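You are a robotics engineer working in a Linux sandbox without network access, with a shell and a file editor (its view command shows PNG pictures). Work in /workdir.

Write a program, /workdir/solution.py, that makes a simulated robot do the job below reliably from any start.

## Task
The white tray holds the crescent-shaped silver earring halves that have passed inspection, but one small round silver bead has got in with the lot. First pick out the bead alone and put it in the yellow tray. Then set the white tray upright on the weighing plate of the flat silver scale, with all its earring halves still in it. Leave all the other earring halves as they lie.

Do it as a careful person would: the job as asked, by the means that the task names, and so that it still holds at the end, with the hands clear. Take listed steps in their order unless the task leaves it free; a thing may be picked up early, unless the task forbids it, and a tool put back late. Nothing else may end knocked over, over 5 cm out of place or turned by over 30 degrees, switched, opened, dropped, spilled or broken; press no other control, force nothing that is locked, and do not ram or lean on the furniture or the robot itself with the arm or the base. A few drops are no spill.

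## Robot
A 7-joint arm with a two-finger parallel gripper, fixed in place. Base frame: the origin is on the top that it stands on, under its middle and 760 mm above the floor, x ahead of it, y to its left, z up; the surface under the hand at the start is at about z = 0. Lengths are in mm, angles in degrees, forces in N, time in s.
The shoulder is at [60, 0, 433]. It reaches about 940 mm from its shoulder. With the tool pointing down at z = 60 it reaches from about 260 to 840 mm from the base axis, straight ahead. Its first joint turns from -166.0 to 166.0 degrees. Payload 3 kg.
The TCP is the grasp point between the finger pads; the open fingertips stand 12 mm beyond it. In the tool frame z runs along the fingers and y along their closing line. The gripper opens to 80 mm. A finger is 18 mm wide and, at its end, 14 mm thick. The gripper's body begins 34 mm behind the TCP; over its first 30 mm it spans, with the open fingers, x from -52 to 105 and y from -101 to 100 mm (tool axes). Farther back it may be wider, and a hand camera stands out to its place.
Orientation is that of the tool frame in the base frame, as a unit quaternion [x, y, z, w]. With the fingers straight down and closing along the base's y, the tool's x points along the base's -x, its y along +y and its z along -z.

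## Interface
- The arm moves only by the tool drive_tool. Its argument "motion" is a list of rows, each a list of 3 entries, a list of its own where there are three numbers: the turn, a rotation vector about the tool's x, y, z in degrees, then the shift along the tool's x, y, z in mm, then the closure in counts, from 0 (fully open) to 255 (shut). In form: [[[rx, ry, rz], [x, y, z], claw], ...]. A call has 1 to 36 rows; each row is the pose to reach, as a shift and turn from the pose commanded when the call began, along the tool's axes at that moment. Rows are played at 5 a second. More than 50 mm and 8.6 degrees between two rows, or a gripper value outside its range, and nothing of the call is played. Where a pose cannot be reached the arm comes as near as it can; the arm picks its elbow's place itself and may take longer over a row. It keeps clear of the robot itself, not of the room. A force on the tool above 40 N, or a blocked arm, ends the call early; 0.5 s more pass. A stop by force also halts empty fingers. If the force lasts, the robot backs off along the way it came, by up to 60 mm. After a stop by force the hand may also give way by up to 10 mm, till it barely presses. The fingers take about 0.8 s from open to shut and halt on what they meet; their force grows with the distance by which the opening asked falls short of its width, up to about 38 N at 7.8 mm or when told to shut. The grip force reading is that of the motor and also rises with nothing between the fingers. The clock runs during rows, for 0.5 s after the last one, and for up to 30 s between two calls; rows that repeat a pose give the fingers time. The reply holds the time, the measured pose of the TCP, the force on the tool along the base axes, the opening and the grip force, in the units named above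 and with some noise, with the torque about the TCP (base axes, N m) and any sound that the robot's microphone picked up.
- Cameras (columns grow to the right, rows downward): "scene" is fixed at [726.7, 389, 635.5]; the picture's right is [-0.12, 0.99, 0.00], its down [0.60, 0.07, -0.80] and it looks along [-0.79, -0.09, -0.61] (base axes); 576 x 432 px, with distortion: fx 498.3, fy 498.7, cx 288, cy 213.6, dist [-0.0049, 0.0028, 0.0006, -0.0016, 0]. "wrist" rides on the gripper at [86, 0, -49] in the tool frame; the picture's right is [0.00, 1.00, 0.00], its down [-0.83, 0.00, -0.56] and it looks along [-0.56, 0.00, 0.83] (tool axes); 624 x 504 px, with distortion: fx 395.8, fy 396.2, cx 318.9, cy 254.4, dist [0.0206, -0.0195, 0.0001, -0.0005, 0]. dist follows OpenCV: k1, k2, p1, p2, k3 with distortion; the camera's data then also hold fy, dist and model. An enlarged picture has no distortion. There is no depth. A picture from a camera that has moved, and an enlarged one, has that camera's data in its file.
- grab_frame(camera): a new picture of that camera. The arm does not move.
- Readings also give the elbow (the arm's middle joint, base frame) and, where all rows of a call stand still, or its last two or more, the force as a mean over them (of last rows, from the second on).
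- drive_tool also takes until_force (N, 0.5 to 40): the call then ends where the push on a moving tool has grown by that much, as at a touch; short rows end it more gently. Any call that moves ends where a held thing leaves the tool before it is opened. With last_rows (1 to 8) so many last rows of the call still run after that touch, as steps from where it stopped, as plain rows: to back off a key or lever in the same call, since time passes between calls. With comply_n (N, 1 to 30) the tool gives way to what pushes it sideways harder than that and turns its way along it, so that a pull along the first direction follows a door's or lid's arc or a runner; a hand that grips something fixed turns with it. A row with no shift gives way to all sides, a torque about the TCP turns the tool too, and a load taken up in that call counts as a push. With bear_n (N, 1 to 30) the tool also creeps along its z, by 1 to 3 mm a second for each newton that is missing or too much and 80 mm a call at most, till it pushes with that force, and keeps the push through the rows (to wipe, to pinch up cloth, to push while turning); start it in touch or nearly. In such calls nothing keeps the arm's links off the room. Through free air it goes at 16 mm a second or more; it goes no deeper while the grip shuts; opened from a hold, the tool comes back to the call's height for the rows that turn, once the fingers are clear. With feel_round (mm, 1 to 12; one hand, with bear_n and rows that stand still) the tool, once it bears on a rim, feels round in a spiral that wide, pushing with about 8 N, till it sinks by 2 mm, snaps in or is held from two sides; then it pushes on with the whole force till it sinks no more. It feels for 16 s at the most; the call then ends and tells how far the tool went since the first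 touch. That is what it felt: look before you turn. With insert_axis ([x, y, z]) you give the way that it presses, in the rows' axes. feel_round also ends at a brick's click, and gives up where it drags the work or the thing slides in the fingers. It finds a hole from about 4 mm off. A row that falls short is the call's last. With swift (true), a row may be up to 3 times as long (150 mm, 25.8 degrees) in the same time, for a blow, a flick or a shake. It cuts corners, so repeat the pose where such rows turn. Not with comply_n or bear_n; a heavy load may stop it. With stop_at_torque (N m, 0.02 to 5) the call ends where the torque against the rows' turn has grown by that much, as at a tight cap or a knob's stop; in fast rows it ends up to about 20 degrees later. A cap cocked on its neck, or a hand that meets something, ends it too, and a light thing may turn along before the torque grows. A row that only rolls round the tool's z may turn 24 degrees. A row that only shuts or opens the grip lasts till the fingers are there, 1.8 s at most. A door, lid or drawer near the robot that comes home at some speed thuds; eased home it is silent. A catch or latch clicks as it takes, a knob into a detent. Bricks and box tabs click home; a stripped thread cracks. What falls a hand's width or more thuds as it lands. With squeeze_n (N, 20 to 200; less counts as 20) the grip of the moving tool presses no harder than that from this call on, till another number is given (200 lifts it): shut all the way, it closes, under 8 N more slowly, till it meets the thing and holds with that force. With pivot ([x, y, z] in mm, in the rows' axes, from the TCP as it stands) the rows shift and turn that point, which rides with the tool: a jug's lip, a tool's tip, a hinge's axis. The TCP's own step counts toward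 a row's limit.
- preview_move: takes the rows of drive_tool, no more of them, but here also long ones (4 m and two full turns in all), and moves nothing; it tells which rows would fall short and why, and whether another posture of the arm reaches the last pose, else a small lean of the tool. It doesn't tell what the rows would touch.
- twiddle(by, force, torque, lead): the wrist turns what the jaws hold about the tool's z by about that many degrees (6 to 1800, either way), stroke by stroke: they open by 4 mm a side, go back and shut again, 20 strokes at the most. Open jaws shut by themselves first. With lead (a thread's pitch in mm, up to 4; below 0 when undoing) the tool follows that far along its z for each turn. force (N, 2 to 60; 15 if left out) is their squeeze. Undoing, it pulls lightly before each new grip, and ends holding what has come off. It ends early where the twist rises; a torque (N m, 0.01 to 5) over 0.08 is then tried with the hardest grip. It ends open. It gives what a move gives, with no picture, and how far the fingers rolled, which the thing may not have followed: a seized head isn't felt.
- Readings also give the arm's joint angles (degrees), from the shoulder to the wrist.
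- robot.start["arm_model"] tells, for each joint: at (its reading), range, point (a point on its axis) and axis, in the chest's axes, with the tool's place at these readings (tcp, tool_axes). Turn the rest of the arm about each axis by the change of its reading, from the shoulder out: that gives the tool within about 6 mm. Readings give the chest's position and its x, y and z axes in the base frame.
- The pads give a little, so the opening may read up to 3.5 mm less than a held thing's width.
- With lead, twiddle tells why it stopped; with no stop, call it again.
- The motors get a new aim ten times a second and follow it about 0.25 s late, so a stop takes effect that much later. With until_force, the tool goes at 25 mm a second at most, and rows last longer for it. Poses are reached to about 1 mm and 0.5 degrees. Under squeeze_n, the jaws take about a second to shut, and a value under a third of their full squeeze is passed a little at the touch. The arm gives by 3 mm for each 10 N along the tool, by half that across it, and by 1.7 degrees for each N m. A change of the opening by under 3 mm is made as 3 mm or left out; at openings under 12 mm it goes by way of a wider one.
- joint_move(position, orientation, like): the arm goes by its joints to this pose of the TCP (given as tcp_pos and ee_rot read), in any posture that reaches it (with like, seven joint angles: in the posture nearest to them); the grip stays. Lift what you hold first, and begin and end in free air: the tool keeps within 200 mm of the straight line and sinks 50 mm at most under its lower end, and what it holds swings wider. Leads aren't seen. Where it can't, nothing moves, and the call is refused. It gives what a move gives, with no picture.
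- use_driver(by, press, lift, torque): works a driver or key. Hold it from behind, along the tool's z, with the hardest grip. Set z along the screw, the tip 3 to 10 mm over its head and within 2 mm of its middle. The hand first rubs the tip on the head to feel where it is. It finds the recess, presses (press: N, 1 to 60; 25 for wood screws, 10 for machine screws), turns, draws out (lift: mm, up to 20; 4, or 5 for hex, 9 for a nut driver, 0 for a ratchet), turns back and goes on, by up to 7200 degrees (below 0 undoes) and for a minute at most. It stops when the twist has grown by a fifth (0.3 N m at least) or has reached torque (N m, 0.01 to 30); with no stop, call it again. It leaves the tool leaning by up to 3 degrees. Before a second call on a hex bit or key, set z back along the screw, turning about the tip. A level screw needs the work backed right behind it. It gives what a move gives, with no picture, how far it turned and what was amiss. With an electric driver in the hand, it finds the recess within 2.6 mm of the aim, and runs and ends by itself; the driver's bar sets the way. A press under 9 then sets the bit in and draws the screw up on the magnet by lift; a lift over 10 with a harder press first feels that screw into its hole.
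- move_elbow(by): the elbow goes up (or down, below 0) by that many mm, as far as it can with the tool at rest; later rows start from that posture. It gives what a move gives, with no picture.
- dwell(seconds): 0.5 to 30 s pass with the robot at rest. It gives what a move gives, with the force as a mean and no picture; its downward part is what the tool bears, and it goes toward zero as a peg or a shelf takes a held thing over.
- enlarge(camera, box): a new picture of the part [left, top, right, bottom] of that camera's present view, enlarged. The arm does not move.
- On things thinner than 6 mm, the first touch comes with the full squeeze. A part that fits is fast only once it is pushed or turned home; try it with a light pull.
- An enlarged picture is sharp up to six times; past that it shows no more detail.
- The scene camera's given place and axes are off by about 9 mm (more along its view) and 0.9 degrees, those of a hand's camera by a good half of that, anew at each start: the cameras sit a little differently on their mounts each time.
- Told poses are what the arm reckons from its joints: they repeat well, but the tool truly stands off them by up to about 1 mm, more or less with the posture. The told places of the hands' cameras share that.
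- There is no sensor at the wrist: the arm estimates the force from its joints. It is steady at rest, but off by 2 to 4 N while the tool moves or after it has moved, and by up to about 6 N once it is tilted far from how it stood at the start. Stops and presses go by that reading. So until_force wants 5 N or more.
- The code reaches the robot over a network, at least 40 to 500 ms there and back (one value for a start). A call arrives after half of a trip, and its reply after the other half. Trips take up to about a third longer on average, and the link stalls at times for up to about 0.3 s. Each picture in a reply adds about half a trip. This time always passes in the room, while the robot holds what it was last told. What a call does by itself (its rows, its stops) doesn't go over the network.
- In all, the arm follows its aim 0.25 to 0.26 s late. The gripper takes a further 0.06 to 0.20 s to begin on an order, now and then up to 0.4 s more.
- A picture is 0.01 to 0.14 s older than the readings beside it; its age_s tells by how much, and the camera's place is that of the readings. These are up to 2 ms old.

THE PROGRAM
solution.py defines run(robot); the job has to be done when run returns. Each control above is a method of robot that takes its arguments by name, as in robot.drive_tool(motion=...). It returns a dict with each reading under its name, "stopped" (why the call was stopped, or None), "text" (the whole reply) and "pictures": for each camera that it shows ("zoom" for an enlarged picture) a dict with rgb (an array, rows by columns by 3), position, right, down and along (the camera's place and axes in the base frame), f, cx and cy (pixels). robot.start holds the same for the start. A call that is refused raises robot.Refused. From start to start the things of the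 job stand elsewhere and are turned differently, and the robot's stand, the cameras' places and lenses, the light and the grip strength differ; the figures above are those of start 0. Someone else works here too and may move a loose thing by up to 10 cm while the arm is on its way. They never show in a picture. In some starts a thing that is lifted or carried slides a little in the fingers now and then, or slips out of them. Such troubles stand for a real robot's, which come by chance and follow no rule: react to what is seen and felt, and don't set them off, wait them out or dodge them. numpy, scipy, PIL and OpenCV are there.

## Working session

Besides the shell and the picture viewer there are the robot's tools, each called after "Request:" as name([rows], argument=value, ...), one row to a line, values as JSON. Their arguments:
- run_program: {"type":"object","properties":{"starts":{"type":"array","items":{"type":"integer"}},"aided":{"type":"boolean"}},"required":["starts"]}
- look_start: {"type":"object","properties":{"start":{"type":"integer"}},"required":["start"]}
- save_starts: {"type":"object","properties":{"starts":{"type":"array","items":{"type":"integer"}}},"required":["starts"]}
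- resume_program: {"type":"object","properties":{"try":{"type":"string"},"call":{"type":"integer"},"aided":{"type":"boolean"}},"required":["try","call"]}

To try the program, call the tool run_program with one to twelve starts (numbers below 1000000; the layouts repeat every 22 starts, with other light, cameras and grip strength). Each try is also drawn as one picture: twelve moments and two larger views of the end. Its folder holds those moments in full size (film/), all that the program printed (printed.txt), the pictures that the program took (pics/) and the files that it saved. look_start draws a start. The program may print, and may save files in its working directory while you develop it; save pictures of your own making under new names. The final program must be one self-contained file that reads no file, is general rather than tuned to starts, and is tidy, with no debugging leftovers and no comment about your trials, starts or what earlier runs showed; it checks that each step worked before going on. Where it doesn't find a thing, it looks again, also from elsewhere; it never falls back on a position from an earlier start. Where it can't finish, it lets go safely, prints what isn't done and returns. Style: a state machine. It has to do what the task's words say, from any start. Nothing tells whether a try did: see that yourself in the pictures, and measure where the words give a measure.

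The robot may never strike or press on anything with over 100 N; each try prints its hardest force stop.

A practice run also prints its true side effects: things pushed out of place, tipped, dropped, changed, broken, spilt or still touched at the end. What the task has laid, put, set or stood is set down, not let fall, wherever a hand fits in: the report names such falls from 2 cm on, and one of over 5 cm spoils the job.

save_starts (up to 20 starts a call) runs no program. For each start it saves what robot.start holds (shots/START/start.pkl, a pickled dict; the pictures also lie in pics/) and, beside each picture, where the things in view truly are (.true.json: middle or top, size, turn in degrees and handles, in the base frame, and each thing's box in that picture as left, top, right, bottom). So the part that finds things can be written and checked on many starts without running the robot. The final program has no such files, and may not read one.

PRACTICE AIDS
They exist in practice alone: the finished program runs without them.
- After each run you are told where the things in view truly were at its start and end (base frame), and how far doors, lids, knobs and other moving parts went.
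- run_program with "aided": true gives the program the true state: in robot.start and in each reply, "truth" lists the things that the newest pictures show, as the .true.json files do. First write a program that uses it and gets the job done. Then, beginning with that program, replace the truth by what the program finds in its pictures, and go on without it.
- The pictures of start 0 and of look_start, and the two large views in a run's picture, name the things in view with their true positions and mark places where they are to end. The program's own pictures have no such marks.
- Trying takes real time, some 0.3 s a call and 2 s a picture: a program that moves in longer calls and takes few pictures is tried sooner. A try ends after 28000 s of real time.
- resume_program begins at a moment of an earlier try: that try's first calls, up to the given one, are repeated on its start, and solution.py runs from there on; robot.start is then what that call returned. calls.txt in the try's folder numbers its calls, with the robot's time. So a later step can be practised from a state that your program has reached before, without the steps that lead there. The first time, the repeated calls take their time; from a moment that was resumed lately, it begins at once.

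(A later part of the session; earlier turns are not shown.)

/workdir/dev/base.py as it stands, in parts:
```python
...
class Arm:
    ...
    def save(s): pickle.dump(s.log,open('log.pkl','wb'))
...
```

Request:
run_program(starts=[264,265,290,225,226,227,228,229,230,231,232,233])

```text
start 264: the program ran to its end; ended at 70 s after 58 calls; force stops 0; side effects: none; picture: runs/051_start264/film.png
truly, at the start (base frame, mm): silver bead middle [62.0, 318.0, 9.0], turned 90.0 degrees; bent parts tray middle [83.0, 460.0, 10.0], turned 94.0 degrees; good parts tray middle [65.0, 315.0, 10.0], turned 93.0 degrees; bench scale pan top [247.0, 384.0, 18.0], turned 92.0 degrees; bench scale tare button middle [349.0, 443.0, 19.0], slid to -0.0 (shut 0.0, open 2.0); bench scale middle [265.0, 385.0, 9.0], turned 92.0 degrees; tweezers leaf middle [301.0, 269.0, 4.0], turned to -0.0 degrees (shut 0.0, open 6.0); steel tweezers middle [293.0, 264.0, 4.0], turned 168.0 degrees; steel weighing dish middle [325.0, 530.0, 15.0], turned 90.0 degrees; parts shovel middle [179.0, 579.0, 7.0], turned 22.0 degrees; set-aside earring half middle [57.0, 275.0, 5.0], turned 160.0 degrees; set-aside earring half middle [38.0, 346.0, 5.0], turned -50.0 degrees
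truly, at the end (base frame, mm): silver bead middle [82.0, 460.0, 9.0], turned 87.0 degrees; bent parts tray middle [83.0, 460.0, 10.0], turned 94.0 degrees; good parts tray middle [246.0, 386.0, 28.0], turned 2.0 degrees; bench scale pan top [247.0, 384.0, 18.0], turned 92.0 degrees; bench scale tare button middle [349.0, 443.0, 19.0], slid to -0.0 (shut 0.0, open 2.0); set-aside earring half middle [278.0, 412.0, 23.0], turned -141.0 degrees; steel weighing dish middle [325.0, 530.0, 15.0], turned 90.0 degrees; bench scale middle [265.0, 385.0, 9.0], turned 92.0 degrees; set-aside earring half middle [218.0, 415.0, 23.0], turned 150.0 degrees; set-aside earring half middle [206.0, 394.0, 23.0], turned 70.0 degrees; set-aside earring half middle [209.0, 371.0, 23.0], turned 0.0 degrees; tweezers leaf middle [301.0, 269.0, 4.0], turned to -0.0 degrees (shut 0.0, open 6.0); steel tweezers middle [293.0, 264.0, 4.0], turned 168.0 degrees; parts shovel middle [179.0, 579.0, 7.0], turned 22.0 degrees; seconds drawer middle [295.0, 742.0, 74.0], slid to 0.0 (shut 0.0, open 105.0); beads drawer middle [200.0, 742.0, 126.0], slid to 0.0 (shut 0.0, open 105.0)
truly, parts that move: bench scale tare button slides from 0 (shut) to 2 (open) mm: -0 at the start, -0 to -0 on the way, -0 at the end; tweezers leaf turns from 0 (shut) to 6 (open) degrees: -0 at the start, -0 to -0 on the way, -0 at the end; recast drawer slides from 0 (shut) to 105 (open) mm: 0 at the start, 0 to 0 on the way, 0 at the end; bent drawer slides from 0 (shut) to 105 (open) mm: 0 at the start, 0 to 0 on the way, 0 at the end; samples drawer slides from 0 (shut) to 105 (open) mm: 0 at the start, 0 to 0 on the way, 0 at the end; beads drawer slides from 0 (shut) to 105 (open) mm: 0 at the start, 0 to 0 on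 the way, 0 at the end; gold drawer slides from 0 (shut) to 105 (open) mm: 0 at the start, 0 to 0 on the way, 0 at the end; seconds drawer slides from 0 (shut) to 105 (open) mm: 0 at the start, 0 to 0 on the way, 0 at the end
Done.

start 265: the program ran to its end; ended at 75 s after 56 calls; force stops 0; side effects: none; picture: runs/051_start265/film.png
truly, at the start (base frame, mm): silver bead middle [62.0, 318.0, 9.0], turned 90.0 degrees; bent parts tray middle [68.0, 484.0, 10.0], turned -85.0 degrees; good parts tray middle [65.0, 315.0, 10.0], turned 93.0 degrees; bench scale pan top [247.0, 384.0, 18.0], turned 92.0 degrees; set-aside earring half middle [38.0, 346.0, 5.0], turned -50.0 degrees; bench scale middle [265.0, 385.0, 9.0], turned 92.0 degrees; set-aside earring half middle [80.0, 278.0, 5.0], turned 90.0 degrees; set-aside earring half middle [57.0, 275.0, 5.0], turned 160.0 degrees; parts shovel middle [179.0, 579.0, 7.0], turned 22.0 degrees; broken parts tray middle [-40.0, 315.0, 10.0], turned 86.0 degrees; recast drawer middle [105.0, 742.0, 178.0], slid to 0.0 (shut 0.0, open 105.0); bench scale tare button middle [349.0, 443.0, 19.0], slid to -0.0 (shut 0.0, open 2.0); tweezers leaf middle [301.0, 269.0, 4.0], turned to -0.0 degrees (shut 0.0, open 6.0); steel tweezers middle [293.0, 264.0, 4.0], turned 168.0 degrees; steel weighing dish middle [325.0, 530.0, 15.0], turned 90.0 degrees; samples drawer middle [105.0, 742.0, 126.0], slid to 0.0 (shut 0.0, open 105.0)
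truly, at the end (base frame, mm): silver bead middle [68.0, 484.0, 9.0], turned 89.0 degrees; bent parts tray middle [68.0, 484.0, 10.0], turned -85.0 degrees; good parts tray middle [247.0, 386.0, 28.0], turned 2.0 degrees; bench scale pan top [247.0, 384.0, 18.0], turned 92.0 degrees; bench scale tare button middle [349.0, 443.0, 19.0], slid to -0.0 (shut 0.0, open 2.0); set-aside earring half middle [279.0, 400.0, 23.0], turned -141.0 degrees; steel weighing dish middle [325.0, 530.0, 15.0], turned 90.0 degrees; bench scale middle [265.0, 385.0, 9.0], turned 92.0 degrees; set-aside earring half middle [221.0, 402.0, 23.0], turned 150.0 degrees; set-aside earring half middle [208.0, 385.0, 23.0], turned 76.0 degrees; set-aside earring half middle [210.0, 366.0, 23.0], turned -1.0 degrees; tweezers leaf middle [301.0, 269.0, 4.0], turned to -0.0 degrees (shut 0.0, open 6.0); steel tweezers middle [293.0, 264.0, 4.0], turned 168.0 degrees; parts shovel middle [179.0, 579.0, 7.0], turned 22.0 degrees; seconds drawer middle [295.0, 742.0, 74.0], slid to 0.0 (shut 0.0, open 105.0); beads drawer middle [200.0, 742.0, 126.0], slid to 0.0 (shut 0.0, open 105.0)
truly, parts that move: recast drawer slides from 0 (shut) to 105 (open) mm: 0 at the start, 0 to 0 on the way, 0 at the end; bench scale tare button slides from 0 (shut) to 2 (open) mm: -0 at the start, -0 to -0 on the way, -0 at the end; tweezers leaf turns from 0 (shut) to 6 (open) degrees: -0 at the start, -0 to -0 on the way, -0 at the end; samples drawer slides from 0 (shut) to 105 (open) mm: 0 at the start, 0 to 0 on the way, 0 at the end; beads drawer slides from 0 (shut) to 105 (open) mm: 0 at the start, 0 to 0 on the way, 0 at the end; rose drawer slides from 0 (shut) to 105 (open) mm: 0 at the start, 0 to 0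 on the way, 0 at the end; gold drawer slides from 0 (shut) to 105 (open) mm: 0 at the start, 0 to 0 on the way, 0 at the end; plated drawer slides from 0 (shut) to 105 (open) mm: 0 at the start, 0 to 0 on the way, 0 at the end
Done.

start 290: the program ran to its end; ended at 114 s after 72 calls; force stops 0; side effects: none; picture: runs/051_start290/film.png
truly, at the start (base frame, mm): silver bead middle [181.0, -198.0, 9.0], turned -45.0 degrees; bent parts tray middle [273.0, -314.0, 10.0], turned 143.0 degrees; good parts tray middle [177.0, -198.0, 10.0], turned -42.0 degrees; bench scale pan top [97.0, -376.0, 18.0], turned -43.0 degrees; magnifying glass middle [407.0, -258.0, 9.0], turned -30.0 degrees; recast drawer middle [451.0, -528.0, 178.0], slid to 0.0 (shut 0.0, open 105.0); lid middle [548.0, -413.0, 51.0], turned -41.0 degrees; samples drawer middle [451.0, -528.0, 126.0], slid to 0.0 (shut 0.0, open 105.0); broken parts tray middle [251.0, -124.0, 10.0], turned -49.0 degrees; packing box middle [548.0, -413.0, 26.0], turned -41.0 degrees; gold drawer middle [451.0, -528.0, 74.0], slid to 0.0 (shut 0.0, open 105.0); bent drawer middle [384.0, -595.0, 178.0], slid to 0.0 (shut 0.0, open 105.0); beads drawer middle [384.0, -595.0, 126.0], slid to 0.0 (shut 0.0, open 105.0); parts shovel middle [283.0, -466.0, 7.0], turned -113.0 degrees; plated drawer middle [451.0, -528.0, 22.0], slid to 0.0 (shut 0.0, open 105.0)
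truly, at the end (base frame, mm): silver bead middle [273.0, -315.0, 9.0], turned -63.0 degrees; bent parts tray middle [273.0, -314.0, 10.0], turned 143.0 degrees; good parts tray middle [96.0, -377.0, 28.0], turned -43.0 degrees; bench scale pan top [97.0, -376.0, 18.0], turned -43.0 degrees; bench scale tare button middle [67.0, -489.0, 19.0], slid to -0.0 (shut 0.0, open 2.0); set-aside earring half middle [60.0, -361.0, 23.0], turned -46.0 degrees; bench scale middle [85.0, -389.0, 9.0], turned -43.0 degrees; steel weighing dish middle [145.0, -534.0, 15.0], turned -45.0 degrees; set-aside earring half middle [74.0, -342.0, 23.0], turned 25.0 degrees; set-aside earring half middle [138.0, -381.0, 23.0], turned 174.0 degrees; set-aside earring half middle [97.0, -337.0, 23.0], turned 95.0 degrees; tweezers leaf middle [-23.0, -333.0, 4.0], turned to -0.0 degrees (shut 0.0, open 6.0); steel tweezers middle [-20.0, -323.0, 4.0], turned 33.0 degrees; rose drawer middle [317.0, -663.0, 178.0], slid to 0.0 (shut 0.0, open 105.0); rings drawer middle [317.0, -663.0, 126.0], slid to 0.0 (shut 0.0, open 105.0); rejected broken earring half middle [-116.0, -258.0, 1.0], turned 155.0 degrees
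truly, parts that move: recast drawer slides from 0 (shut) to 105 (open) mm: 0 at the start, 0 to 0 on the way, 0 at the end; samples drawer slides from 0 (shut) to 105 (open) mm: 0 at the start, 0 to 0 on the way, 0 at the end; gold drawer slides from 0 (shut) to 105 (open) mm: 0 at the start, 0 to 0 on the way, 0 at the end; bent drawer slides from 0 (shut) to 105 (open) mm: 0 at the start, 0 to 0 on the way, 0 at the end; beads drawer slides from 0 (shut) to 105 (open) mm: 0 at the start, 0 to 0 on the way, 0 at the end; plated drawer slides from 0 (shut) to 105 (open) mm: 0 at the start, 0 to 0 on the way, 0 at the end; rose drawer slides from 0 (shut) to 105 (open) mm: 0 at the start, 0 to 0 on the way, 0 at the end; bench scale tare button slides from 0 (shut) to 2 (open) mm: -0 at the start, -0 to -0 on the way, -0 at the end
Done.

start 225: the program ran to its end; ended at 93 s after 60 calls; force stops 0; side effects: none; picture: runs/051_start225/film.png
truly, at the start (base frame, mm): silver bead middle [269.0, 181.0, 9.0], turned 45.0 degrees; bent parts tray middle [354.0, 269.0, 10.0], turned 43.0 degrees; good parts tray middle [269.0, 177.0, 10.0], turned 48.0 degrees; bench scale pan top [446.0, 97.0, 18.0], turned 47.0 degrees; bench scale tare button middle [560.0, 66.0, 19.0], slid to -0.0 (shut 0.0, open 2.0); bench scale middle [460.0, 85.0, 9.0], turned 47.0 degrees; tweezers leaf middle [404.0, -23.0, 4.0], turned to -0.0 degrees (shut 0.0, open 6.0); steel tweezers middle [394.0, -20.0, 4.0], turned 123.0 degrees; steel weighing dish middle [605.0, 145.0, 15.0], turned 45.0 degrees; rose drawer middle [734.0, 316.0, 178.0], slid to 0.0 (shut 0.0, open 105.0); parts shovel middle [536.0, 283.0, 7.0], turned -23.0 degrees; set-aside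 earring half middle [253.0, 140.0, 5.0], turned 45.0 degrees; bent drawer middle [666.0, 383.0, 178.0], slid to 0.0 (shut 0.0, open 105.0); set-aside earring half middle [234.0, 154.0, 5.0], turned 115.0 degrees; rings drawer middle [734.0, 316.0, 126.0], slid to 0.0 (shut 0.0, open 105.0); ring blank middle [728.0, 318.0, 117.0], turned -175.0 degrees
truly, at the end (base frame, mm): silver bead middle [353.0, 269.0, 9.0], turned 46.0 degrees; bent parts tray middle [354.0, 269.0, 10.0], turned 43.0 degrees; good parts tray middle [446.0, 99.0, 28.0], turned 47.0 degrees; bench scale pan top [446.0, 97.0, 18.0], turned 47.0 degrees; bench scale tare button middle [560.0, 66.0, 19.0], slid to -0.0 (shut 0.0, open 2.0); set-aside earring half middle [430.0, 63.0, 23.0], turned 44.0 degrees; steel weighing dish middle [605.0, 145.0, 15.0], turned 45.0 degrees; bench scale middle [460.0, 85.0, 9.0], turned 47.0 degrees; set-aside earring half middle [451.0, 140.0, 23.0], turned -96.0 degrees; set-aside earring half middle [412.0, 77.0, 23.0], turned 114.0 degrees; set-aside earring half middle [406.0, 101.0, 23.0], turned -166.0 degrees; tweezers leaf middle [404.0, -23.0, 4.0], turned to -0.0 degrees (shut 0.0, open 6.0); steel tweezers middle [394.0, -20.0, 4.0], turned 123.0 degrees; rose drawer middle [734.0, 316.0, 178.0], slid to 0.0 (shut 0.0, open 105.0); rings drawer middle [734.0, 316.0, 126.0], slid to 0.0 (shut 0.0, open 105.0); parts shovel middle [536.0, 283.0, 7.0], turned -23.0 degrees
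truly, parts that move: bench scale tare button slides from 0 (shut) to 2 (open) mm: -0 at the start, -0 to -0 on the way, -0 at the end; tweezers leaf turns from 0 (shut) to 6 (open) degrees: -0 at the start, -0 to -0 on the way, -0 at the end; rose drawer slides from 0 (shut) to 105 (open) mm: 0 at the start, 0 to 0 on the way, 0 at the end; bent drawer slides from 0 (shut) to 105 (open) mm: 0 at the start, 0 to 0 on the way, 0 at the end; rings drawer slides from 0 (shut) to 105 (open) mm: 0 at the start, 0 to 0 on the way, 0 at the end; recast drawer slides from 0 (shut) to 105 (open) mm: 0 at the start, 0 to 0 on the way, 0 at the end; beads drawer slides from 0 (shut) to 105 (open) mm: 0 at the start, 0 to 0 on the way, 0 at the end; samples drawer slides from 0 (shut) to 105 (open) mm: 0 at the start, 0 to 0 on the way, 0 at the end
Done.

start 226: the program ran to its end; ended at 73 s after 59 calls; force stops 0; side effects: none; picture: runs/051_start226/film.png
truly, at the start (base frame, mm): silver bead middle [304.0, 216.0, 9.0], turned 45.0 degrees; bent parts tray middle [389.0, 304.0, 10.0], turned 43.0 degrees; good parts tray middle [304.0, 212.0, 10.0], turned 48.0 degrees; bench scale pan top [482.0, 132.0, 18.0], turned 47.0 degrees; broken parts tray middle [230.0, 286.0, 10.0], turned 41.0 degrees; set-aside earring half middle [308.0, 253.0, 5.0], turned -95.0 degrees; magnifying glass middle [364.0, 442.0, 9.0], turned 60.0 degrees; set-aside earring half middle [270.0, 189.0, 5.0], turned 115.0 degrees; set-aside earring half middle [289.0, 175.0, 5.0], turned 45.0 degrees
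truly, at the end (base frame, mm): silver bead middle [390.0, 304.0, 9.0], turned 45.0 degrees; bent parts tray middle [389.0, 304.0, 10.0], turned 43.0 degrees; good parts tray middle [482.0, 135.0, 28.0], turned 47.0 degrees; bench scale pan top [482.0, 132.0, 18.0], turned 47.0 degrees; bench scale tare button middle [595.0, 102.0, 19.0], slid to -0.0 (shut 0.0, open 2.0); steel weighing dish middle [640.0, 180.0, 15.0], turned 45.0 degrees; bench scale middle [495.0, 120.0, 9.0], turned 47.0 degrees; set-aside earring half middle [467.0, 98.0, 23.0], turned 44.0 degrees; set-aside earring half middle [487.0, 175.0, 23.0], turned -96.0 degrees; set-aside earring half middle [448.0, 112.0, 23.0], turned 114.0 degrees; set-aside earring half middle [442.0, 136.0, 23.0], turned -166.0 degrees; tweezers leaf middle [439.0, 12.0, 4.0], turned to -0.0 degrees (shut 0.0, open 6.0); steel tweezers middle [430.0, 15.0, 4.0], turned 123.0 degrees; parts shovel middle [572.0, 318.0, 7.0], turned -23.0 degrees; small parts chest middle [704.0, 421.0, 108.0], turned -45.0 degrees; copper drawer middle [769.0, 351.0, 22.0], slid to 0.0 (shut 0.0, open 105.0)
truly, parts that move: recast drawer slides from 0 (shut) to 105 (open) mm: 0 at the start, 0 to 0 on the way, 0 at the end; bench scale tare button slides from 0 (shut) to 2 (open) mm: -0 at the start, -0 to -0 on the way, -0 at the end; samples drawer slides from 0 (shut) to 105 (open) mm: 0 at the start, 0 to 0 on the way, 0 at the end; tweezers leaf turns from 0 (shut) to 6 (open) degrees: -0 at the start, -0 to -0 on the way, -0 at the end; gold drawer slides from 0 (shut) to 105 (open) mm: 0 at the start, 0 to 0 on the way, 0 at the end; plated drawer slides from 0 (shut) to 105 (open) mm: 0 at the start, 0 to 0 on the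 way, 0 at the end; black drawer slides from 0 (shut) to 105 (open) mm: 0 at the start, 0 to 0 on the way, 0 at the end; copper drawer slides from 0 (shut) to 105 (open) mm: 0 at the start, 0 to 0 on the way, 0 at the end
Done.

start 227: the program ran to its end; ended at 73 s after 56 calls; force stops 0; side effects: none; picture: runs/051_start227/film.png
truly, at the start (base frame, mm): silver bead middle [269.0, 181.0, 9.0], turned 45.0 degrees; bent parts tray middle [354.0, 269.0, 10.0], turned 43.0 degrees; good parts tray middle [269.0, 177.0, 10.0], turned 48.0 degrees; bench scale pan top [446.0, 97.0, 18.0], turned 47.0 degrees; bench scale tare button middle [560.0, 66.0, 19.0], slid to -0.0 (shut 0.0, open 2.0); bench scale middle [460.0, 85.0, 9.0], turned 47.0 degrees; tweezers leaf middle [404.0, -23.0, 4.0], turned to -0.0 degrees (shut 0.0, open 6.0); steel tweezers middle [394.0, -20.0, 4.0], turned 123.0 degrees; steel weighing dish middle [605.0, 145.0, 15.0], turned 45.0 degrees; parts shovel middle [536.0, 283.0, 7.0], turned -23.0 degrees; seconds drawer middle [733.0, 316.0, 74.0], slid to 0.0 (shut 0.0, open 105.0); copper drawer middle [733.0, 316.0, 22.0], slid to 0.0 (shut 0.0, open 105.0); set-aside earring half middle [272.0, 218.0, 5.0], turned -95.0 degrees; set-aside earring half middle [234.0, 154.0, 5.0], turned 115.0 degrees
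truly, at the end (base frame, mm): silver bead middle [354.0, 268.0, 9.0], turned 43.0 degrees; bent parts tray middle [354.0, 269.0, 10.0], turned 43.0 degrees; good parts tray middle [447.0, 98.0, 28.0], turned 47.0 degrees; bench scale pan top [446.0, 97.0, 18.0], turned 47.0 degrees; bench scale tare button middle [560.0, 66.0, 19.0], slid to -0.0 (shut 0.0, open 2.0); steel weighing dish middle [605.0, 145.0, 15.0], turned 45.0 degrees; set-aside earring half middle [432.0, 62.0, 23.0], turned 44.0 degrees; bench scale middle [460.0, 85.0, 9.0], turned 47.0 degrees; set-aside earring half middle [452.0, 139.0, 23.0], turned -96.0 degrees; set-aside earring half middle [413.0, 76.0, 23.0], turned 114.0 degrees; set-aside earring half middle [407.0, 99.0, 23.0], turned -166.0 degrees; tweezers leaf middle [404.0, -23.0, 4.0], turned to -0.0 degrees (shut 0.0, open 6.0); steel tweezers middle [394.0, -20.0, 4.0], turned 123.0 degrees; parts shovel middle [536.0, 283.0, 7.0], turned -23.0 degrees; seconds drawer middle [733.0, 316.0, 74.0], slid to 0.0 (shut 0.0, open 105.0); rejected broken earring half middle [329.0, -116.0, 1.0], turned -115.0 degrees
truly, parts that move: bench scale tare button slides from 0 (shut) to 2 (open) mm: -0 at the start, -0 to -0 on the way, -0 at the end; tweezers leaf turns from 0 (shut) to 6 (open) degrees: -0 at the start, -0 to -0 on the way, -0 at the end; seconds drawer slides from 0 (shut) to 105 (open) mm: 0 at the start, 0 to 0 on the way, 0 at the end; copper drawer slides from 0 (shut) to 105 (open) mm: 0 at the start, 0 to 0 on the way, 0 at the end; recast drawer slides from 0 (shut) to 105 (open) mm: 0 at the start, 0 to 0 on the way, 0 at the end; bent drawer slides from 0 (shut) to 105 (open) mm: 0 at the start, 0 to 0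 on the way, 0 at the end; samples drawer slides from 0 (shut) to 105 (open) mm: 0 at the start, 0 to 0 on the way, 0 at the end; beads drawer slides from 0 (shut) to 105 (open) mm: 0 at the start, 0 to 0 on the way, 0 at the end
Done.

start 228: the program ran to its end; ended at 69 s after 54 calls; force stops 0; side effects: none; picture: runs/051_start228/film.png
truly, at the start (base frame, mm): silver bead middle [304.0, 216.0, 9.0], turned 45.0 degrees; bent parts tray middle [389.0, 304.0, 10.0], turned 43.0 degrees; good parts tray middle [304.0, 212.0, 10.0], turned 48.0 degrees; bench scale pan top [482.0, 132.0, 18.0], turned 47.0 degrees; set-aside earring half middle [308.0, 253.0, 5.0], turned -95.0 degrees; magnifying glass middle [364.0, 442.0, 9.0], turned 60.0 degrees; broken parts tray middle [230.0, 286.0, 10.0], turned 41.0 degrees; set-aside earring half middle [270.0, 189.0, 5.0], turned 115.0 degrees; set-aside earring half middle [289.0, 175.0, 5.0], turned 45.0 degrees; recast drawer middle [635.0, 486.0, 178.0], slid to 0.0 (shut 0.0, open 105.0); parts shovel middle [572.0, 318.0, 7.0], turned -23.0 degrees; samples drawer middle [635.0, 486.0, 126.0], slid to 0.0 (shut 0.0, open 105.0); lid middle [520.0, 583.0, 51.0], turned 49.0 degrees; bench scale middle [495.0, 120.0, 9.0], turned 47.0 degrees; gold drawer middle [635.0, 486.0, 74.0], slid to 0.0 (shut 0.0, open 105.0); packing box middle [520.0, 583.0, 26.0], turned 49.0 degrees
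truly, at the end (base frame, mm): silver bead middle [389.0, 304.0, 9.0], turned 45.0 degrees; bent parts tray middle [389.0, 304.0, 10.0], turned 43.0 degrees; good parts tray middle [482.0, 132.0, 28.0], turned 47.0 degrees; bench scale pan top [482.0, 132.0, 18.0], turned 47.0 degrees; bench scale tare button middle [595.0, 102.0, 19.0], slid to -0.0 (shut 0.0, open 2.0); steel weighing dish middle [640.0, 180.0, 15.0], turned 45.0 degrees; set-aside earring half middle [466.0, 96.0, 23.0], turned 43.0 degrees; bench scale middle [495.0, 120.0, 9.0], turned 47.0 degrees; set-aside earring half middle [487.0, 173.0, 23.0], turned -96.0 degrees; set-aside earring half middle [447.0, 110.0, 23.0], turned 114.0 degrees; set-aside earring half middle [441.0, 134.0, 23.0], turned -167.0 degrees; tweezers leaf middle [439.0, 12.0, 4.0], turned to -0.0 degrees (shut 0.0, open 6.0); steel tweezers middle [430.0, 15.0, 4.0], turned 123.0 degrees; parts shovel middle [572.0, 318.0, 7.0], turned -23.0 degrees; rejected broken earring half middle [364.0, -81.0, 1.0], turned -115.0 degrees; small parts chest middle [704.0, 421.0, 108.0], turned -45.0 degrees
truly, parts that move: recast drawer slides from 0 (shut) to 105 (open) mm: 0 at the start, 0 to 0 on the way, 0 at the end; samples drawer slides from 0 (shut) to 105 (open) mm: 0 at the start, 0 to 0 on the way, 0 at the end; gold drawer slides from 0 (shut) to 105 (open) mm: 0 at the start, 0 to 0 on the way, 0 at the end; beads drawer slides from 0 (shut) to 105 (open) mm: 0 at the start, 0 to 0 on the way, 0 at the end; bench scale tare button slides from 0 (shut) to 2 (open) mm: -0 at the start, -0 to -0 on the way, -0 at the end; tweezers leaf turns from 0 (shut) to 6 (open) degrees: -0 at the start, -0 to -0 on the way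, -0 at the end; seconds drawer slides from 0 (shut) to 105 (open) mm: 0 at the start, 0 to 0 on the way, 0 at the end; copper drawer slides from 0 (shut) to 105 (open) mm: 0 at the start, 0 to 0 on the way, 0 at the end
Done.

start 229: the program ran to its end; ended at 70 s after 54 calls; force stops 0; side effects: none; picture: runs/051_start229/film.png
truly, at the start (base frame, mm): silver bead middle [269.0, 181.0, 9.0], turned 45.0 degrees; bent parts tray middle [354.0, 269.0, 10.0], turned 43.0 degrees; good parts tray middle [269.0, 177.0, 10.0], turned 48.0 degrees; bench scale pan top [446.0, 97.0, 18.0], turned 47.0 degrees; tweezers leaf middle [404.0, -23.0, 4.0], turned to -0.0 degrees (shut 0.0, open 6.0); steel tweezers middle [394.0, -20.0, 4.0], turned 123.0 degrees; bench scale middle [460.0, 85.0, 9.0], turned 47.0 degrees; bench scale tare button middle [560.0, 66.0, 19.0], slid to -0.0 (shut 0.0, open 2.0); steel weighing dish middle [605.0, 145.0, 15.0], turned 45.0 degrees; set-aside earring half middle [253.0, 140.0, 5.0], turned 45.0 degrees
truly, at the end (base frame, mm): silver bead middle [353.0, 269.0, 9.0], turned 46.0 degrees; bent parts tray middle [354.0, 269.0, 10.0], turned 43.0 degrees; good parts tray middle [448.0, 98.0, 28.0], turned 46.0 degrees; bench scale pan top [446.0, 97.0, 18.0], turned 47.0 degrees; bench scale tare button middle [560.0, 66.0, 19.0], slid to -0.0 (shut 0.0, open 2.0); steel weighing dish middle [605.0, 145.0, 15.0], turned 45.0 degrees; set-aside earring half middle [432.0, 62.0, 23.0], turned 44.0 degrees; bench scale middle [460.0, 85.0, 9.0], turned 47.0 degrees; set-aside earring half middle [452.0, 139.0, 23.0], turned -97.0 degrees; set-aside earring half middle [413.0, 76.0, 23.0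], turned 113.0 degrees; set-aside earring half middle [407.0, 100.0, 23.0], turned -167.0 degrees; tweezers leaf middle [404.0, -23.0, 4.0], turned to -0.0 degrees (shut 0.0, open 6.0); steel tweezers middle [394.0, -20.0, 4.0], turned 123.0 degrees; rose drawer middle [734.0, 316.0, 178.0], slid to 0.0 (shut 0.0, open 105.0); rings drawer middle [734.0, 316.0, 126.0], slid to 0.0 (shut 0.0, open 105.0); parts shovel middle [536.0, 283.0, 7.0], turned -23.0 degrees
truly, parts that move: tweezers leaf turns from 0 (shut) to 6 (open) degrees: -0 at the start, -0 to -0 on the way, -0 at the end; bench scale tare button slides from 0 (shut) to 2 (open) mm: -0 at the start, -0 to -0 on the way, -0 at the end; bent drawer slides from 0 (shut) to 105 (open) mm: 0 at the start, 0 to 0 on the way, 0 at the end; samples drawer slides from 0 (shut) to 105 (open) mm: 0 at the start, 0 to 0 on the way, 0 at the end; beads drawer slides from 0 (shut) to 105 (open) mm: 0 at the start, 0 to 0 on the way, 0 at the end; rose drawer slides from 0 (shut) to 105 (open) mm: 0 at the start, 0 to 0 on the way, 0 at the end; gold drawer slides from 0 (shut) to 105 (open) mm: 0 at the start, 0 to 0 on the way, 0 at the end; plated drawer slides from 0 (shut) to 105 (open) mm: 0 at the start, 0 to 0 on the way, 0 at the end
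Done.

start 230: the program ran to its end; ended at 98 s after 59 calls; force stops 0; side effects: none; picture: runs/051_start230/film.png
truly, at the start (base frame, mm): silver bead middle [304.0, 216.0, 9.0], turned 45.0 degrees; bent parts tray middle [389.0, 304.0, 10.0], turned 43.0 degrees; good parts tray middle [304.0, 212.0, 10.0], turned 48.0 degrees; bench scale pan top [482.0, 132.0, 18.0], turned 47.0 degrees; bench scale middle [495.0, 120.0, 9.0], turned 47.0 degrees; bench scale tare button middle [595.0, 102.0, 19.0], slid to -0.0 (shut 0.0, open 2.0); tweezers leaf middle [439.0, 12.0, 4.0], turned to -0.0 degrees (shut 0.0, open 6.0); steel tweezers middle [430.0, 15.0, 4.0], turned 123.0 degrees; set-aside earring half middle [308.0, 253.0, 5.0], turned -95.0 degrees; set-aside earring half middle [270.0, 189.0, 5.0], turned 115.0 degrees; steel weighing dish middle [640.0, 180.0, 15.0], turned 45.0 degrees; parts shovel middle [572.0, 318.0, 7.0], turned -23.0 degrees; broken parts tray middle [230.0, 286.0, 10.0], turned 41.0 degrees; bent drawer middle [702.0, 419.0, 178.0], slid to 0.0 (shut 0.0, open 105.0); beads drawer middle [702.0, 419.0, 126.0], slid to 0.0 (shut 0.0, open 105.0); magnifying glass middle [364.0, 442.0, 9.0], turned 60.0 degrees
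truly, at the end (base frame, mm): silver bead middle [389.0, 304.0, 9.0], turned 44.0 degrees; bent parts tray middle [389.0, 304.0, 10.0], turned 43.0 degrees; good parts tray middle [482.0, 134.0, 28.0], turned 47.0 degrees; bench scale pan top [482.0, 132.0, 18.0], turned 47.0 degrees; bench scale tare button middle [595.0, 102.0, 19.0], slid to -0.0 (shut 0.0, open 2.0); steel weighing dish middle [640.0, 180.0, 15.0], turned 45.0 degrees; bench scale middle [495.0, 120.0, 9.0], turned 47.0 degrees; set-aside earring half middle [486.0, 175.0, 23.0], turned -96.0 degrees; set-aside earring half middle [466.0, 97.0, 23.0], turned 44.0 degrees; set-aside earring half middle [447.0, 112.0, 23.0], turned 114.0 degrees; set-aside earring half middle [442.0, 136.0, 23.0], turned -166.0 degrees; seconds drawer middle [769.0, 352.0, 74.0], slid to 0.0 (shut 0.0, open 105.0); parts shovel middle [572.0, 318.0, 7.0], turned -23.0 degrees; tweezers leaf middle [439.0, 12.0, 4.0], turned to -0.0 degrees (shut 0.0, open 6.0); steel tweezers middle [430.0, 15.0, 4.0], turned 123.0 degrees; small parts chest middle [704.0, 421.0, 108.0], turned -45.0 degrees
truly, parts that move: bench scale tare button slides from 0 (shut) to 2 (open) mm: -0 at the start, -0 to -0 on the way, -0 at the end; tweezers leaf turns from 0 (shut) to 6 (open) degrees: -0 at the start, -0 to -0 on the way, -0 at the end; bent drawer slides from 0 (shut) to 105 (open) mm: 0 at the start, 0 to 0 on the way, 0 at the end; beads drawer slides from 0 (shut) to 105 (open) mm: 0 at the start, 0 to 0 on the way, 0 at the end; rings drawer slides from 0 (shut) to 105 (open) mm: 0 at the start, 0 to 0 on the way, 0 at the end; samples drawer slides from 0 (shut) to 105 (open) mm: 0 at the start, 0 to 0 on the way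, 0 at the end; plated drawer slides from 0 (shut) to 105 (open) mm: 0 at the start, 0 to 0 on the way, 0 at the end; returns drawer slides from 0 (shut) to 105 (open) mm: 0 at the start, 0 to 0 on the way, 0 at the end
Done.

start 231: the program ran to its end; ended at 70 s after 54 calls; force stops 0; side effects: none; picture: runs/051_start231/film.png
truly, at the start (base frame, mm): silver bead middle [269.0, 181.0, 9.0], turned 45.0 degrees; bent parts tray middle [354.0, 269.0, 10.0], turned 43.0 degrees; good parts tray middle [269.0, 177.0, 10.0], turned 48.0 degrees; bench scale pan top [446.0, 97.0, 18.0], turned 47.0 degrees; bench scale tare button middle [560.0, 66.0, 19.0], slid to -0.0 (shut 0.0, open 2.0); bench scale middle [460.0, 85.0, 9.0], turned 47.0 degrees; steel weighing dish middle [605.0, 145.0, 15.0], turned 45.0 degrees; tweezers leaf middle [404.0, -23.0, 4.0], turned to -0.0 degrees (shut 0.0, open 6.0); steel tweezers middle [394.0, -20.0, 4.0], turned 123.0 degrees; rose drawer middle [734.0, 316.0, 178.0], slid to 0.0 (shut 0.0, open 105.0); parts shovel middle [536.0, 283.0, 7.0], turned -23.0 degrees; rings drawer middle [734.0, 316.0, 126.0], slid to 0.0 (shut 0.0, open 105.0); seconds drawer middle [734.0, 316.0, 74.0], slid to 0.0 (shut 0.0, open 105.0); bent drawer middle [666.0, 383.0, 178.0], slid to 0.0 (shut 0.0, open 105.0); set-aside earring half middle [253.0, 140.0, 5.0], turned 45.0 degrees; beads drawer middle [666.0, 383.0, 126.0], slid to 0.0 (shut 0.0, open 105.0)
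truly, at the end (base frame, mm): silver bead middle [353.0, 269.0, 9.0], turned 42.0 degrees; bent parts tray middle [354.0, 269.0, 10.0], turned 43.0 degrees; good parts tray middle [447.0, 99.0, 28.0], turned 47.0 degrees; bench scale pan top [446.0, 97.0, 18.0], turned 47.0 degrees; bench scale tare button middle [560.0, 66.0, 19.0], slid to -0.0 (shut 0.0, open 2.0); steel weighing dish middle [605.0, 145.0, 15.0], turned 45.0 degrees; set-aside earring half middle [431.0, 62.0, 23.0], turned 44.0 degrees; bench scale middle [460.0, 85.0, 9.0], turned 47.0 degrees; set-aside earring half middle [452.0, 139.0, 23.0], turned -97.0 degrees; set-aside earring half middle [412.0, 77.0, 23.0], turned 114.0 degrees; set-aside earring half middle [407.0, 100.0, 23.0], turned -166.0 degrees; tweezers leaf middle [404.0, -23.0, 4.0], turned to -0.0 degrees (shut 0.0, open 6.0); steel tweezers middle [394.0, -20.0, 4.0], turned 123.0 degrees; rose drawer middle [734.0, 316.0, 178.0], slid to 0.0 (shut 0.0, open 105.0); rings drawer middle [734.0, 316.0, 126.0], slid to 0.0 (shut 0.0, open 105.0); parts shovel middle [536.0, 283.0, 7.0], turned -23.0 degrees
truly, parts that move: bench scale tare button slides from 0 (shut) to 2 (open) mm: -0 at the start, -0 to -0 on the way, -0 at the end; tweezers leaf turns from 0 (shut) to 6 (open) degrees: -0 at the start, -0 to -0 on the way, -0 at the end; rose drawer slides from 0 (shut) to 105 (open) mm: 0 at the start, 0 to 0 on the way, 0 at the end; rings drawer slides from 0 (shut) to 105 (open) mm: 0 at the start, 0 to 0 on the way, 0 at the end; seconds drawer slides from 0 (shut) to 105 (open) mm: 0 at the start, 0 to 0 on the way, 0 at the end; bent drawer slides from 0 (shut) to 105 (open) mm: 0 at the start, 0 to 0 on the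 way, 0 at the end; beads drawer slides from 0 (shut) to 105 (open) mm: 0 at the start, 0 to 0 on the way, 0 at the end; recast drawer slides from 0 (shut) to 105 (open) mm: 0 at the start, 0 to 0 on the way, 0 at the end
Done.

start 232: the program ran to its end; ended at 73 s after 57 calls; force stops 0; side effects: none; picture: runs/051_start232/film.png
truly, at the start (base frame, mm): silver bead middle [304.0, 216.0, 9.0], turned 45.0 degrees; bent parts tray middle [389.0, 304.0, 10.0], turned 43.0 degrees; good parts tray middle [304.0, 212.0, 10.0], turned 48.0 degrees; bench scale pan top [482.0, 132.0, 18.0], turned 47.0 degrees; tweezers leaf middle [439.0, 12.0, 4.0], turned to -0.0 degrees (shut 0.0, open 6.0); steel tweezers middle [430.0, 15.0, 4.0], turned 123.0 degrees; bench scale tare button middle [595.0, 102.0, 19.0], slid to -0.0 (shut 0.0, open 2.0); bench scale middle [495.0, 120.0, 9.0], turned 47.0 degrees; steel weighing dish middle [640.0, 180.0, 15.0], turned 45.0 degrees; parts shovel middle [572.0, 318.0, 7.0], turned -23.0 degrees
truly, at the end (base frame, mm): silver bead middle [389.0, 304.0, 9.0], turned 45.0 degrees; bent parts tray middle [389.0, 304.0, 10.0], turned 43.0 degrees; good parts tray middle [482.0, 134.0, 28.0], turned 47.0 degrees; bench scale pan top [482.0, 132.0, 18.0], turned 47.0 degrees; bench scale tare button middle [595.0, 102.0, 19.0], slid to -0.0 (shut 0.0, open 2.0); steel weighing dish middle [640.0, 180.0, 15.0], turned 45.0 degrees; set-aside earring half middle [487.0, 174.0, 23.0], turned -96.0 degrees; bench scale middle [495.0, 120.0, 9.0], turned 47.0 degrees; set-aside earring half middle [466.0, 97.0, 23.0], turned 44.0 degrees; seconds drawer middle [769.0, 351.0, 74.0], slid to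 0.0 (shut 0.0, open 105.0); set-aside earring half middle [447.0, 111.0, 23.0], turned 114.0 degrees; set-aside earring half middle [442.0, 135.0, 23.0], turned -166.0 degrees; parts shovel middle [572.0, 318.0, 7.0], turned -23.0 degrees; small parts chest middle [704.0, 421.0, 108.0], turned -45.0 degrees; black drawer middle [702.0, 419.0, 74.0], slid to 0.0 (shut 0.0, open 105.0); copper drawer middle [769.0, 351.0, 22.0], slid to 0.0 (shut 0.0, open 105.0)
truly, parts that move: tweezers leaf turns from 0 (shut) to 6 (open) degrees: -0 at the start, -0 to -0 on the way, -0 at the end; bench scale tare button slides from 0 (shut) to 2 (open) mm: -0 at the start, -0 to -0 on the way, -0 at the end; seconds drawer slides from 0 (shut) to 105 (open) mm: 0 at the start, 0 to 0 on the way, 0 at the end; copper drawer slides from 0 (shut) to 105 (open) mm: 0 at the start, 0 to 0 on the way, 0 at the end; black drawer slides from 0 (shut) to 105 (open) mm: 0 at the start, 0 to 0 on the way, 0 at the end; returns drawer slides from 0 (shut) to 105 (open) mm: 0 at the start, 0 to 0 on the way, 0 at the end
Done.

start 233: the program ran to its end; ended at 87 s after 57 calls; force stops 0; side effects: none; picture: runs/051_start233/film.png
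truly, at the start (base frame, mm): silver bead middle [269.0, 181.0, 9.0], turned 45.0 degrees; bent parts tray middle [354.0, 269.0, 10.0], turned 43.0 degrees; good parts tray middle [269.0, 177.0, 10.0], turned 48.0 degrees; bench scale pan top [446.0, 97.0, 18.0], turned 47.0 degrees; broken parts tray middle [195.0, 251.0, 10.0], turned 41.0 degrees; magnifying glass middle [329.0, 407.0, 9.0], turned 60.0 degrees; set-aside earring half middle [272.0, 218.0, 5.0], turned -95.0 degrees; set-aside earring half middle [234.0, 154.0, 5.0], turned 115.0 degrees; set-aside earring half middle [253.0, 140.0, 5.0], turned 45.0 degrees; lid middle [484.0, 548.0, 51.0], turned 49.0 degrees; packing box middle [484.0, 548.0, 26.0], turned 49.0 degrees
truly, at the end (base frame, mm): silver bead middle [355.0, 268.0, 9.0], turned 45.0 degrees; bent parts tray middle [354.0, 269.0, 10.0], turned 43.0 degrees; good parts tray middle [446.0, 98.0, 28.0], turned 47.0 degrees; bench scale pan top [446.0, 97.0, 18.0], turned 47.0 degrees; bench scale tare button middle [560.0, 66.0, 19.0], slid to -0.0 (shut 0.0, open 2.0); steel weighing dish middle [605.0, 145.0, 15.0], turned 45.0 degrees; bench scale middle [460.0, 85.0, 9.0], turned 47.0 degrees; set-aside earring half middle [431.0, 61.0, 23.0], turned 44.0 degrees; set-aside earring half middle [451.0, 139.0, 23.0], turned -96.0 degrees; set-aside earring half middle [412.0, 76.0, 23.0], turned 113.0 degrees; set-aside earring half middle [406.0, 100.0, 23.0], turned -166.0 degrees; tweezers leaf middle [404.0, -23.0, 4.0], turned to -0.0 degrees (shut 0.0, open 6.0); steel tweezers middle [394.0, -20.0, 4.0], turned 123.0 degrees; seconds drawer middle [734.0, 316.0, 74.0], slid to 0.0 (shut 0.0, open 105.0); parts shovel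 middle [536.0, 283.0, 7.0], turned -23.0 degrees; small parts chest middle [669.0, 386.0, 108.0], turned -45.0 degrees
truly, parts that move: samples drawer slides from 0 (shut) to 105 (open) mm: 0 at the start, 0 to 0 on the way, 0 at the end; bench scale tare button slides from 0 (shut) to 2 (open) mm: -0 at the start, -0 to -0 on the way, -0 at the end; beads drawer slides from 0 (shut) to 105 (open) mm: 0 at the start, 0 to 0 on the way, 0 at the end; tweezers leaf turns from 0 (shut) to 6 (open) degrees: -0 at the start, -0 to -0 on the way, -0 at the end; seconds drawer slides from 0 (shut) to 105 (open) mm: 0 at the start, 0 to 0 on the way, 0 at the end; copper drawer slides from 0 (shut) to 105 (open) mm: 0 at the start, 0 to 0 on the way, 0 at the end; returns drawer slides from 0 (shut) to 105 (open) mm: 0 at the start, 0 to 0 on the way, 0 at the end
Done.
```

View /workdir/runs/051_start265/film.png

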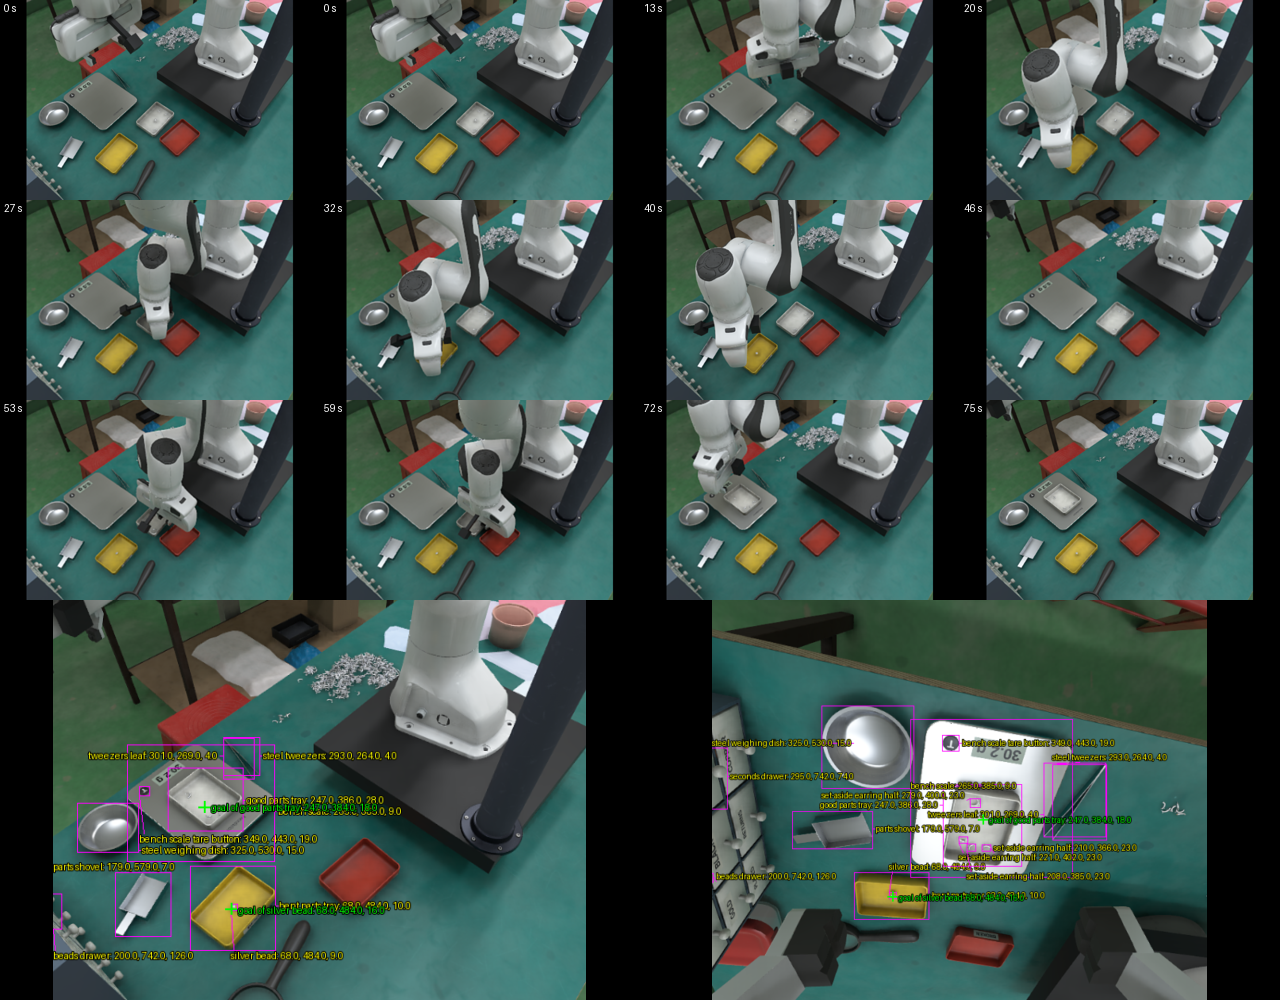

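```bash
cd /workdir; ls runs/051_start265; for s in 265 290; do echo == $s; cut -c1-150 runs/051_start$s/calls.txt | tail -n +30 | awk '{print substr($0,1,110)}'; done
```

```text
calls.txt
film
film.png
pics
printed.txt
solution.py
== 265
30 39.2 s enlarge
31 39.8 s grab_frame
32 42.9 s drive_tool
33 43.0 s grab_frame
34 46.1 s drive_tool
35 46.2 s grab_frame
36 49.5 s drive_tool
37 49.6 s grab_frame
38 49.9 s enlarge
39 50.3 s preview_move
40 52.5 s drive_tool
41 54.3 s drive_tool
42 54.5 s grab_frame
43 56.9 s drive_tool
44 59.0 s drive_tool
45 59.2 s grab_frame
46 61.5 s drive_tool
47 61.7 s grab_frame
48 66.5 s drive_tool
49 67.7 s drive_tool
50 69.2 s drive_tool
51 70.4 s drive_tool
52 71.9 s drive_tool
53 72.1 s grab_frame
54 72.4 s enlarge
55 74.8 s drive_tool
56 75.0 s grab_frame
== 290
30 43.7 s enlarge
31 44.6 s grab_frame
32 48.5 s drive_tool
33 48.9 s grab_frame
34 52.4 s drive_tool
35 52.7 s grab_frame
36 53.3 s enlarge
37 54.0 s preview_move
38 58.4 s drive_tool
39 58.8 s grab_frame
40 61.6 s drive_tool
41 63.5 s drive_tool
42 63.8 s grab_frame
43 66.2 s drive_tool
44 66.6 s grab_frame
45 68.6 s drive_tool
46 70.8 s drive_tool
47 72.4 s drive_tool
48 76.7 s drive_tool
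49 77.0 s grab_frame
50 77.5 s enlarge
51 80.8 s drive_tool
52 81.1 s grab_frame
53 84.5 s drive_tool
54 84.8 s grab_frame
55 85.3 s enlarge
56 86.0 s preview_move
57 90.1 s drive_tool
58 90.4 s grab_frame
59 93.0 s drive_tool
60 95.2 s drive_tool
61 95.5 s grab_frame
62 97.8 s drive_tool
63 98.2 s grab_frame
64 101.6 s drive_tool
65 103.1 s drive_tool
66 105.0 s drive_tool
67 106.6 s drive_tool
68 110.3 s drive_tool
69 110.6 s grab_frame
70 111.1 s enlarge
71 113.8 s drive_tool
72 114.1 s grab_frame
```

```bash
cd /workdir; python3 -c "
from PIL import Image, ImageDraw
fs=[('265','038_zoom'),('265','045_wrist'),('265','047_wrist'),('265','054_zoom'),('290','036_zoom'),('290','042_wrist'),('290','044_wrist'),('290','050_zoom')]
o=Image.new('RGB',(1800,728))
for i,(s,f) in enumerate(fs):
    m=Image.open(f'runs/051_start{s}/pics/{f}.png').convert('RGB').resize((450,364));ImageDraw.Draw(m).text((4,4),s+' '+f,fill=(255,255,0));o.paste(m,(450*(i%4),364*(i//4)))
o.save('/tmp/m.png')"; for s in 264 265 290 225 226 227 228 229 230 231 232 233; do echo $s $(ls runs/051_start$s/pics | grep -c zoom.png) $(grep -c preview runs/051_start$s/calls.txt) $(grep -c joint_move runs/051_start$s/calls.txt); done
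```

```text
264 8 2 1
265 8 2 1
290 10 3 1
225 8 2 1
226 8 2 1
227 8 2 1
228 8 2 1
229 8 2 1
230 8 2 1
231 8 2 1
232 8 2 1
233 8 2 1Traceback (most recent call last):
  File "<string>", line 6, in <module>
    m=Image.open(f'runs/051_start{s}/pics/{f}.png').convert('RGB').resize((450,364));ImageDraw.Draw(m).text((4,4),s+' '+f,fill=(255,255,0));o.paste(m,(450*(i%4),364*(i//4)))
      ~~~~~~~~~~^^^^^^^^^^^^^^^^^^^^^^^^^^^^^^^^^^^
    fp = builtins.open(filename, "rb")
FileNotFoundError: [Errno 2] No such file or directory: 'runs/051_start265/pics/038_zoom.png'
```

View /tmp/m.png

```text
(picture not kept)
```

```bash
cd /workdir; md5sum solution.py; for s in 265 290; do ls runs/051_start$s/pics | grep png | tr '\n' ' '; echo; done; rm -f /tmp/m2.png; python3 - <<'EOF'
from PIL import Image, ImageDraw
import glob,os
fs=[]
for s,sel in (('265',(-7,-5,-4,-2)),('290',(-14,-12,-11,-9))):
    L=sorted(glob.glob(f'runs/051_start{s}/pics/*.png'))
    fs+=[(s,L[i]) for i in sel]
o=Image.new('RGB',(1800,728))
for i,(s,f) in enumerate(fs):
    m=Image.open(f).convert('RGB').resize((450,364));ImageDraw.Draw(m).text((4,4),s+' '+os.path.basename(f),fill=(255,0,255));o.paste(m,(450*(i%4),364*(i//4)))
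o.save('/tmp/m2.png')
EOF
```

```text
9caef44d382256ac5c54f89f3616a720  solution.py
000_scene.png 000_wrist.png 001_scene.png 004_wrist.png 005_zoom.png 007_wrist.png 009_zoom.png 011_wrist.png 012_zoom.png 015_wrist.png 016_zoom.png 018_wrist.png 019_zoom.png 022_wrist.png 028_wrist.png 035_wrist.png 036_zoom.png 037_scene.png 039_wrist.png 042_wrist.png 044_wrist.png 045_zoom.png 050_wrist.png 054_wrist.png 056_wrist.png 064_wrist.png 065_zoom.png 067_wrist.png 
000_scene.png 000_wrist.png 001_scene.png 004_wrist.png 005_zoom.png 008_wrist.png 009_zoom.png 012_wrist.png 013_zoom.png 015_wrist.png 016_zoom.png 019_wrist.png 020_zoom.png 023_wrist.png 030_wrist.png 036_wrist.png 037_zoom.png 038_scene.png 040_wrist.png 043_wrist.png 044_zoom.png 048_wrist.png 052_wrist.png 054_wrist.png 061_wrist.png 062_zoom.png 064_wrist.png 067_wrist.png 068_zoom.png 072_wrist.png 076_wrist.png 078_wrist.png 086_wrist.png 087_zoom.png 089_wrist.png 
```

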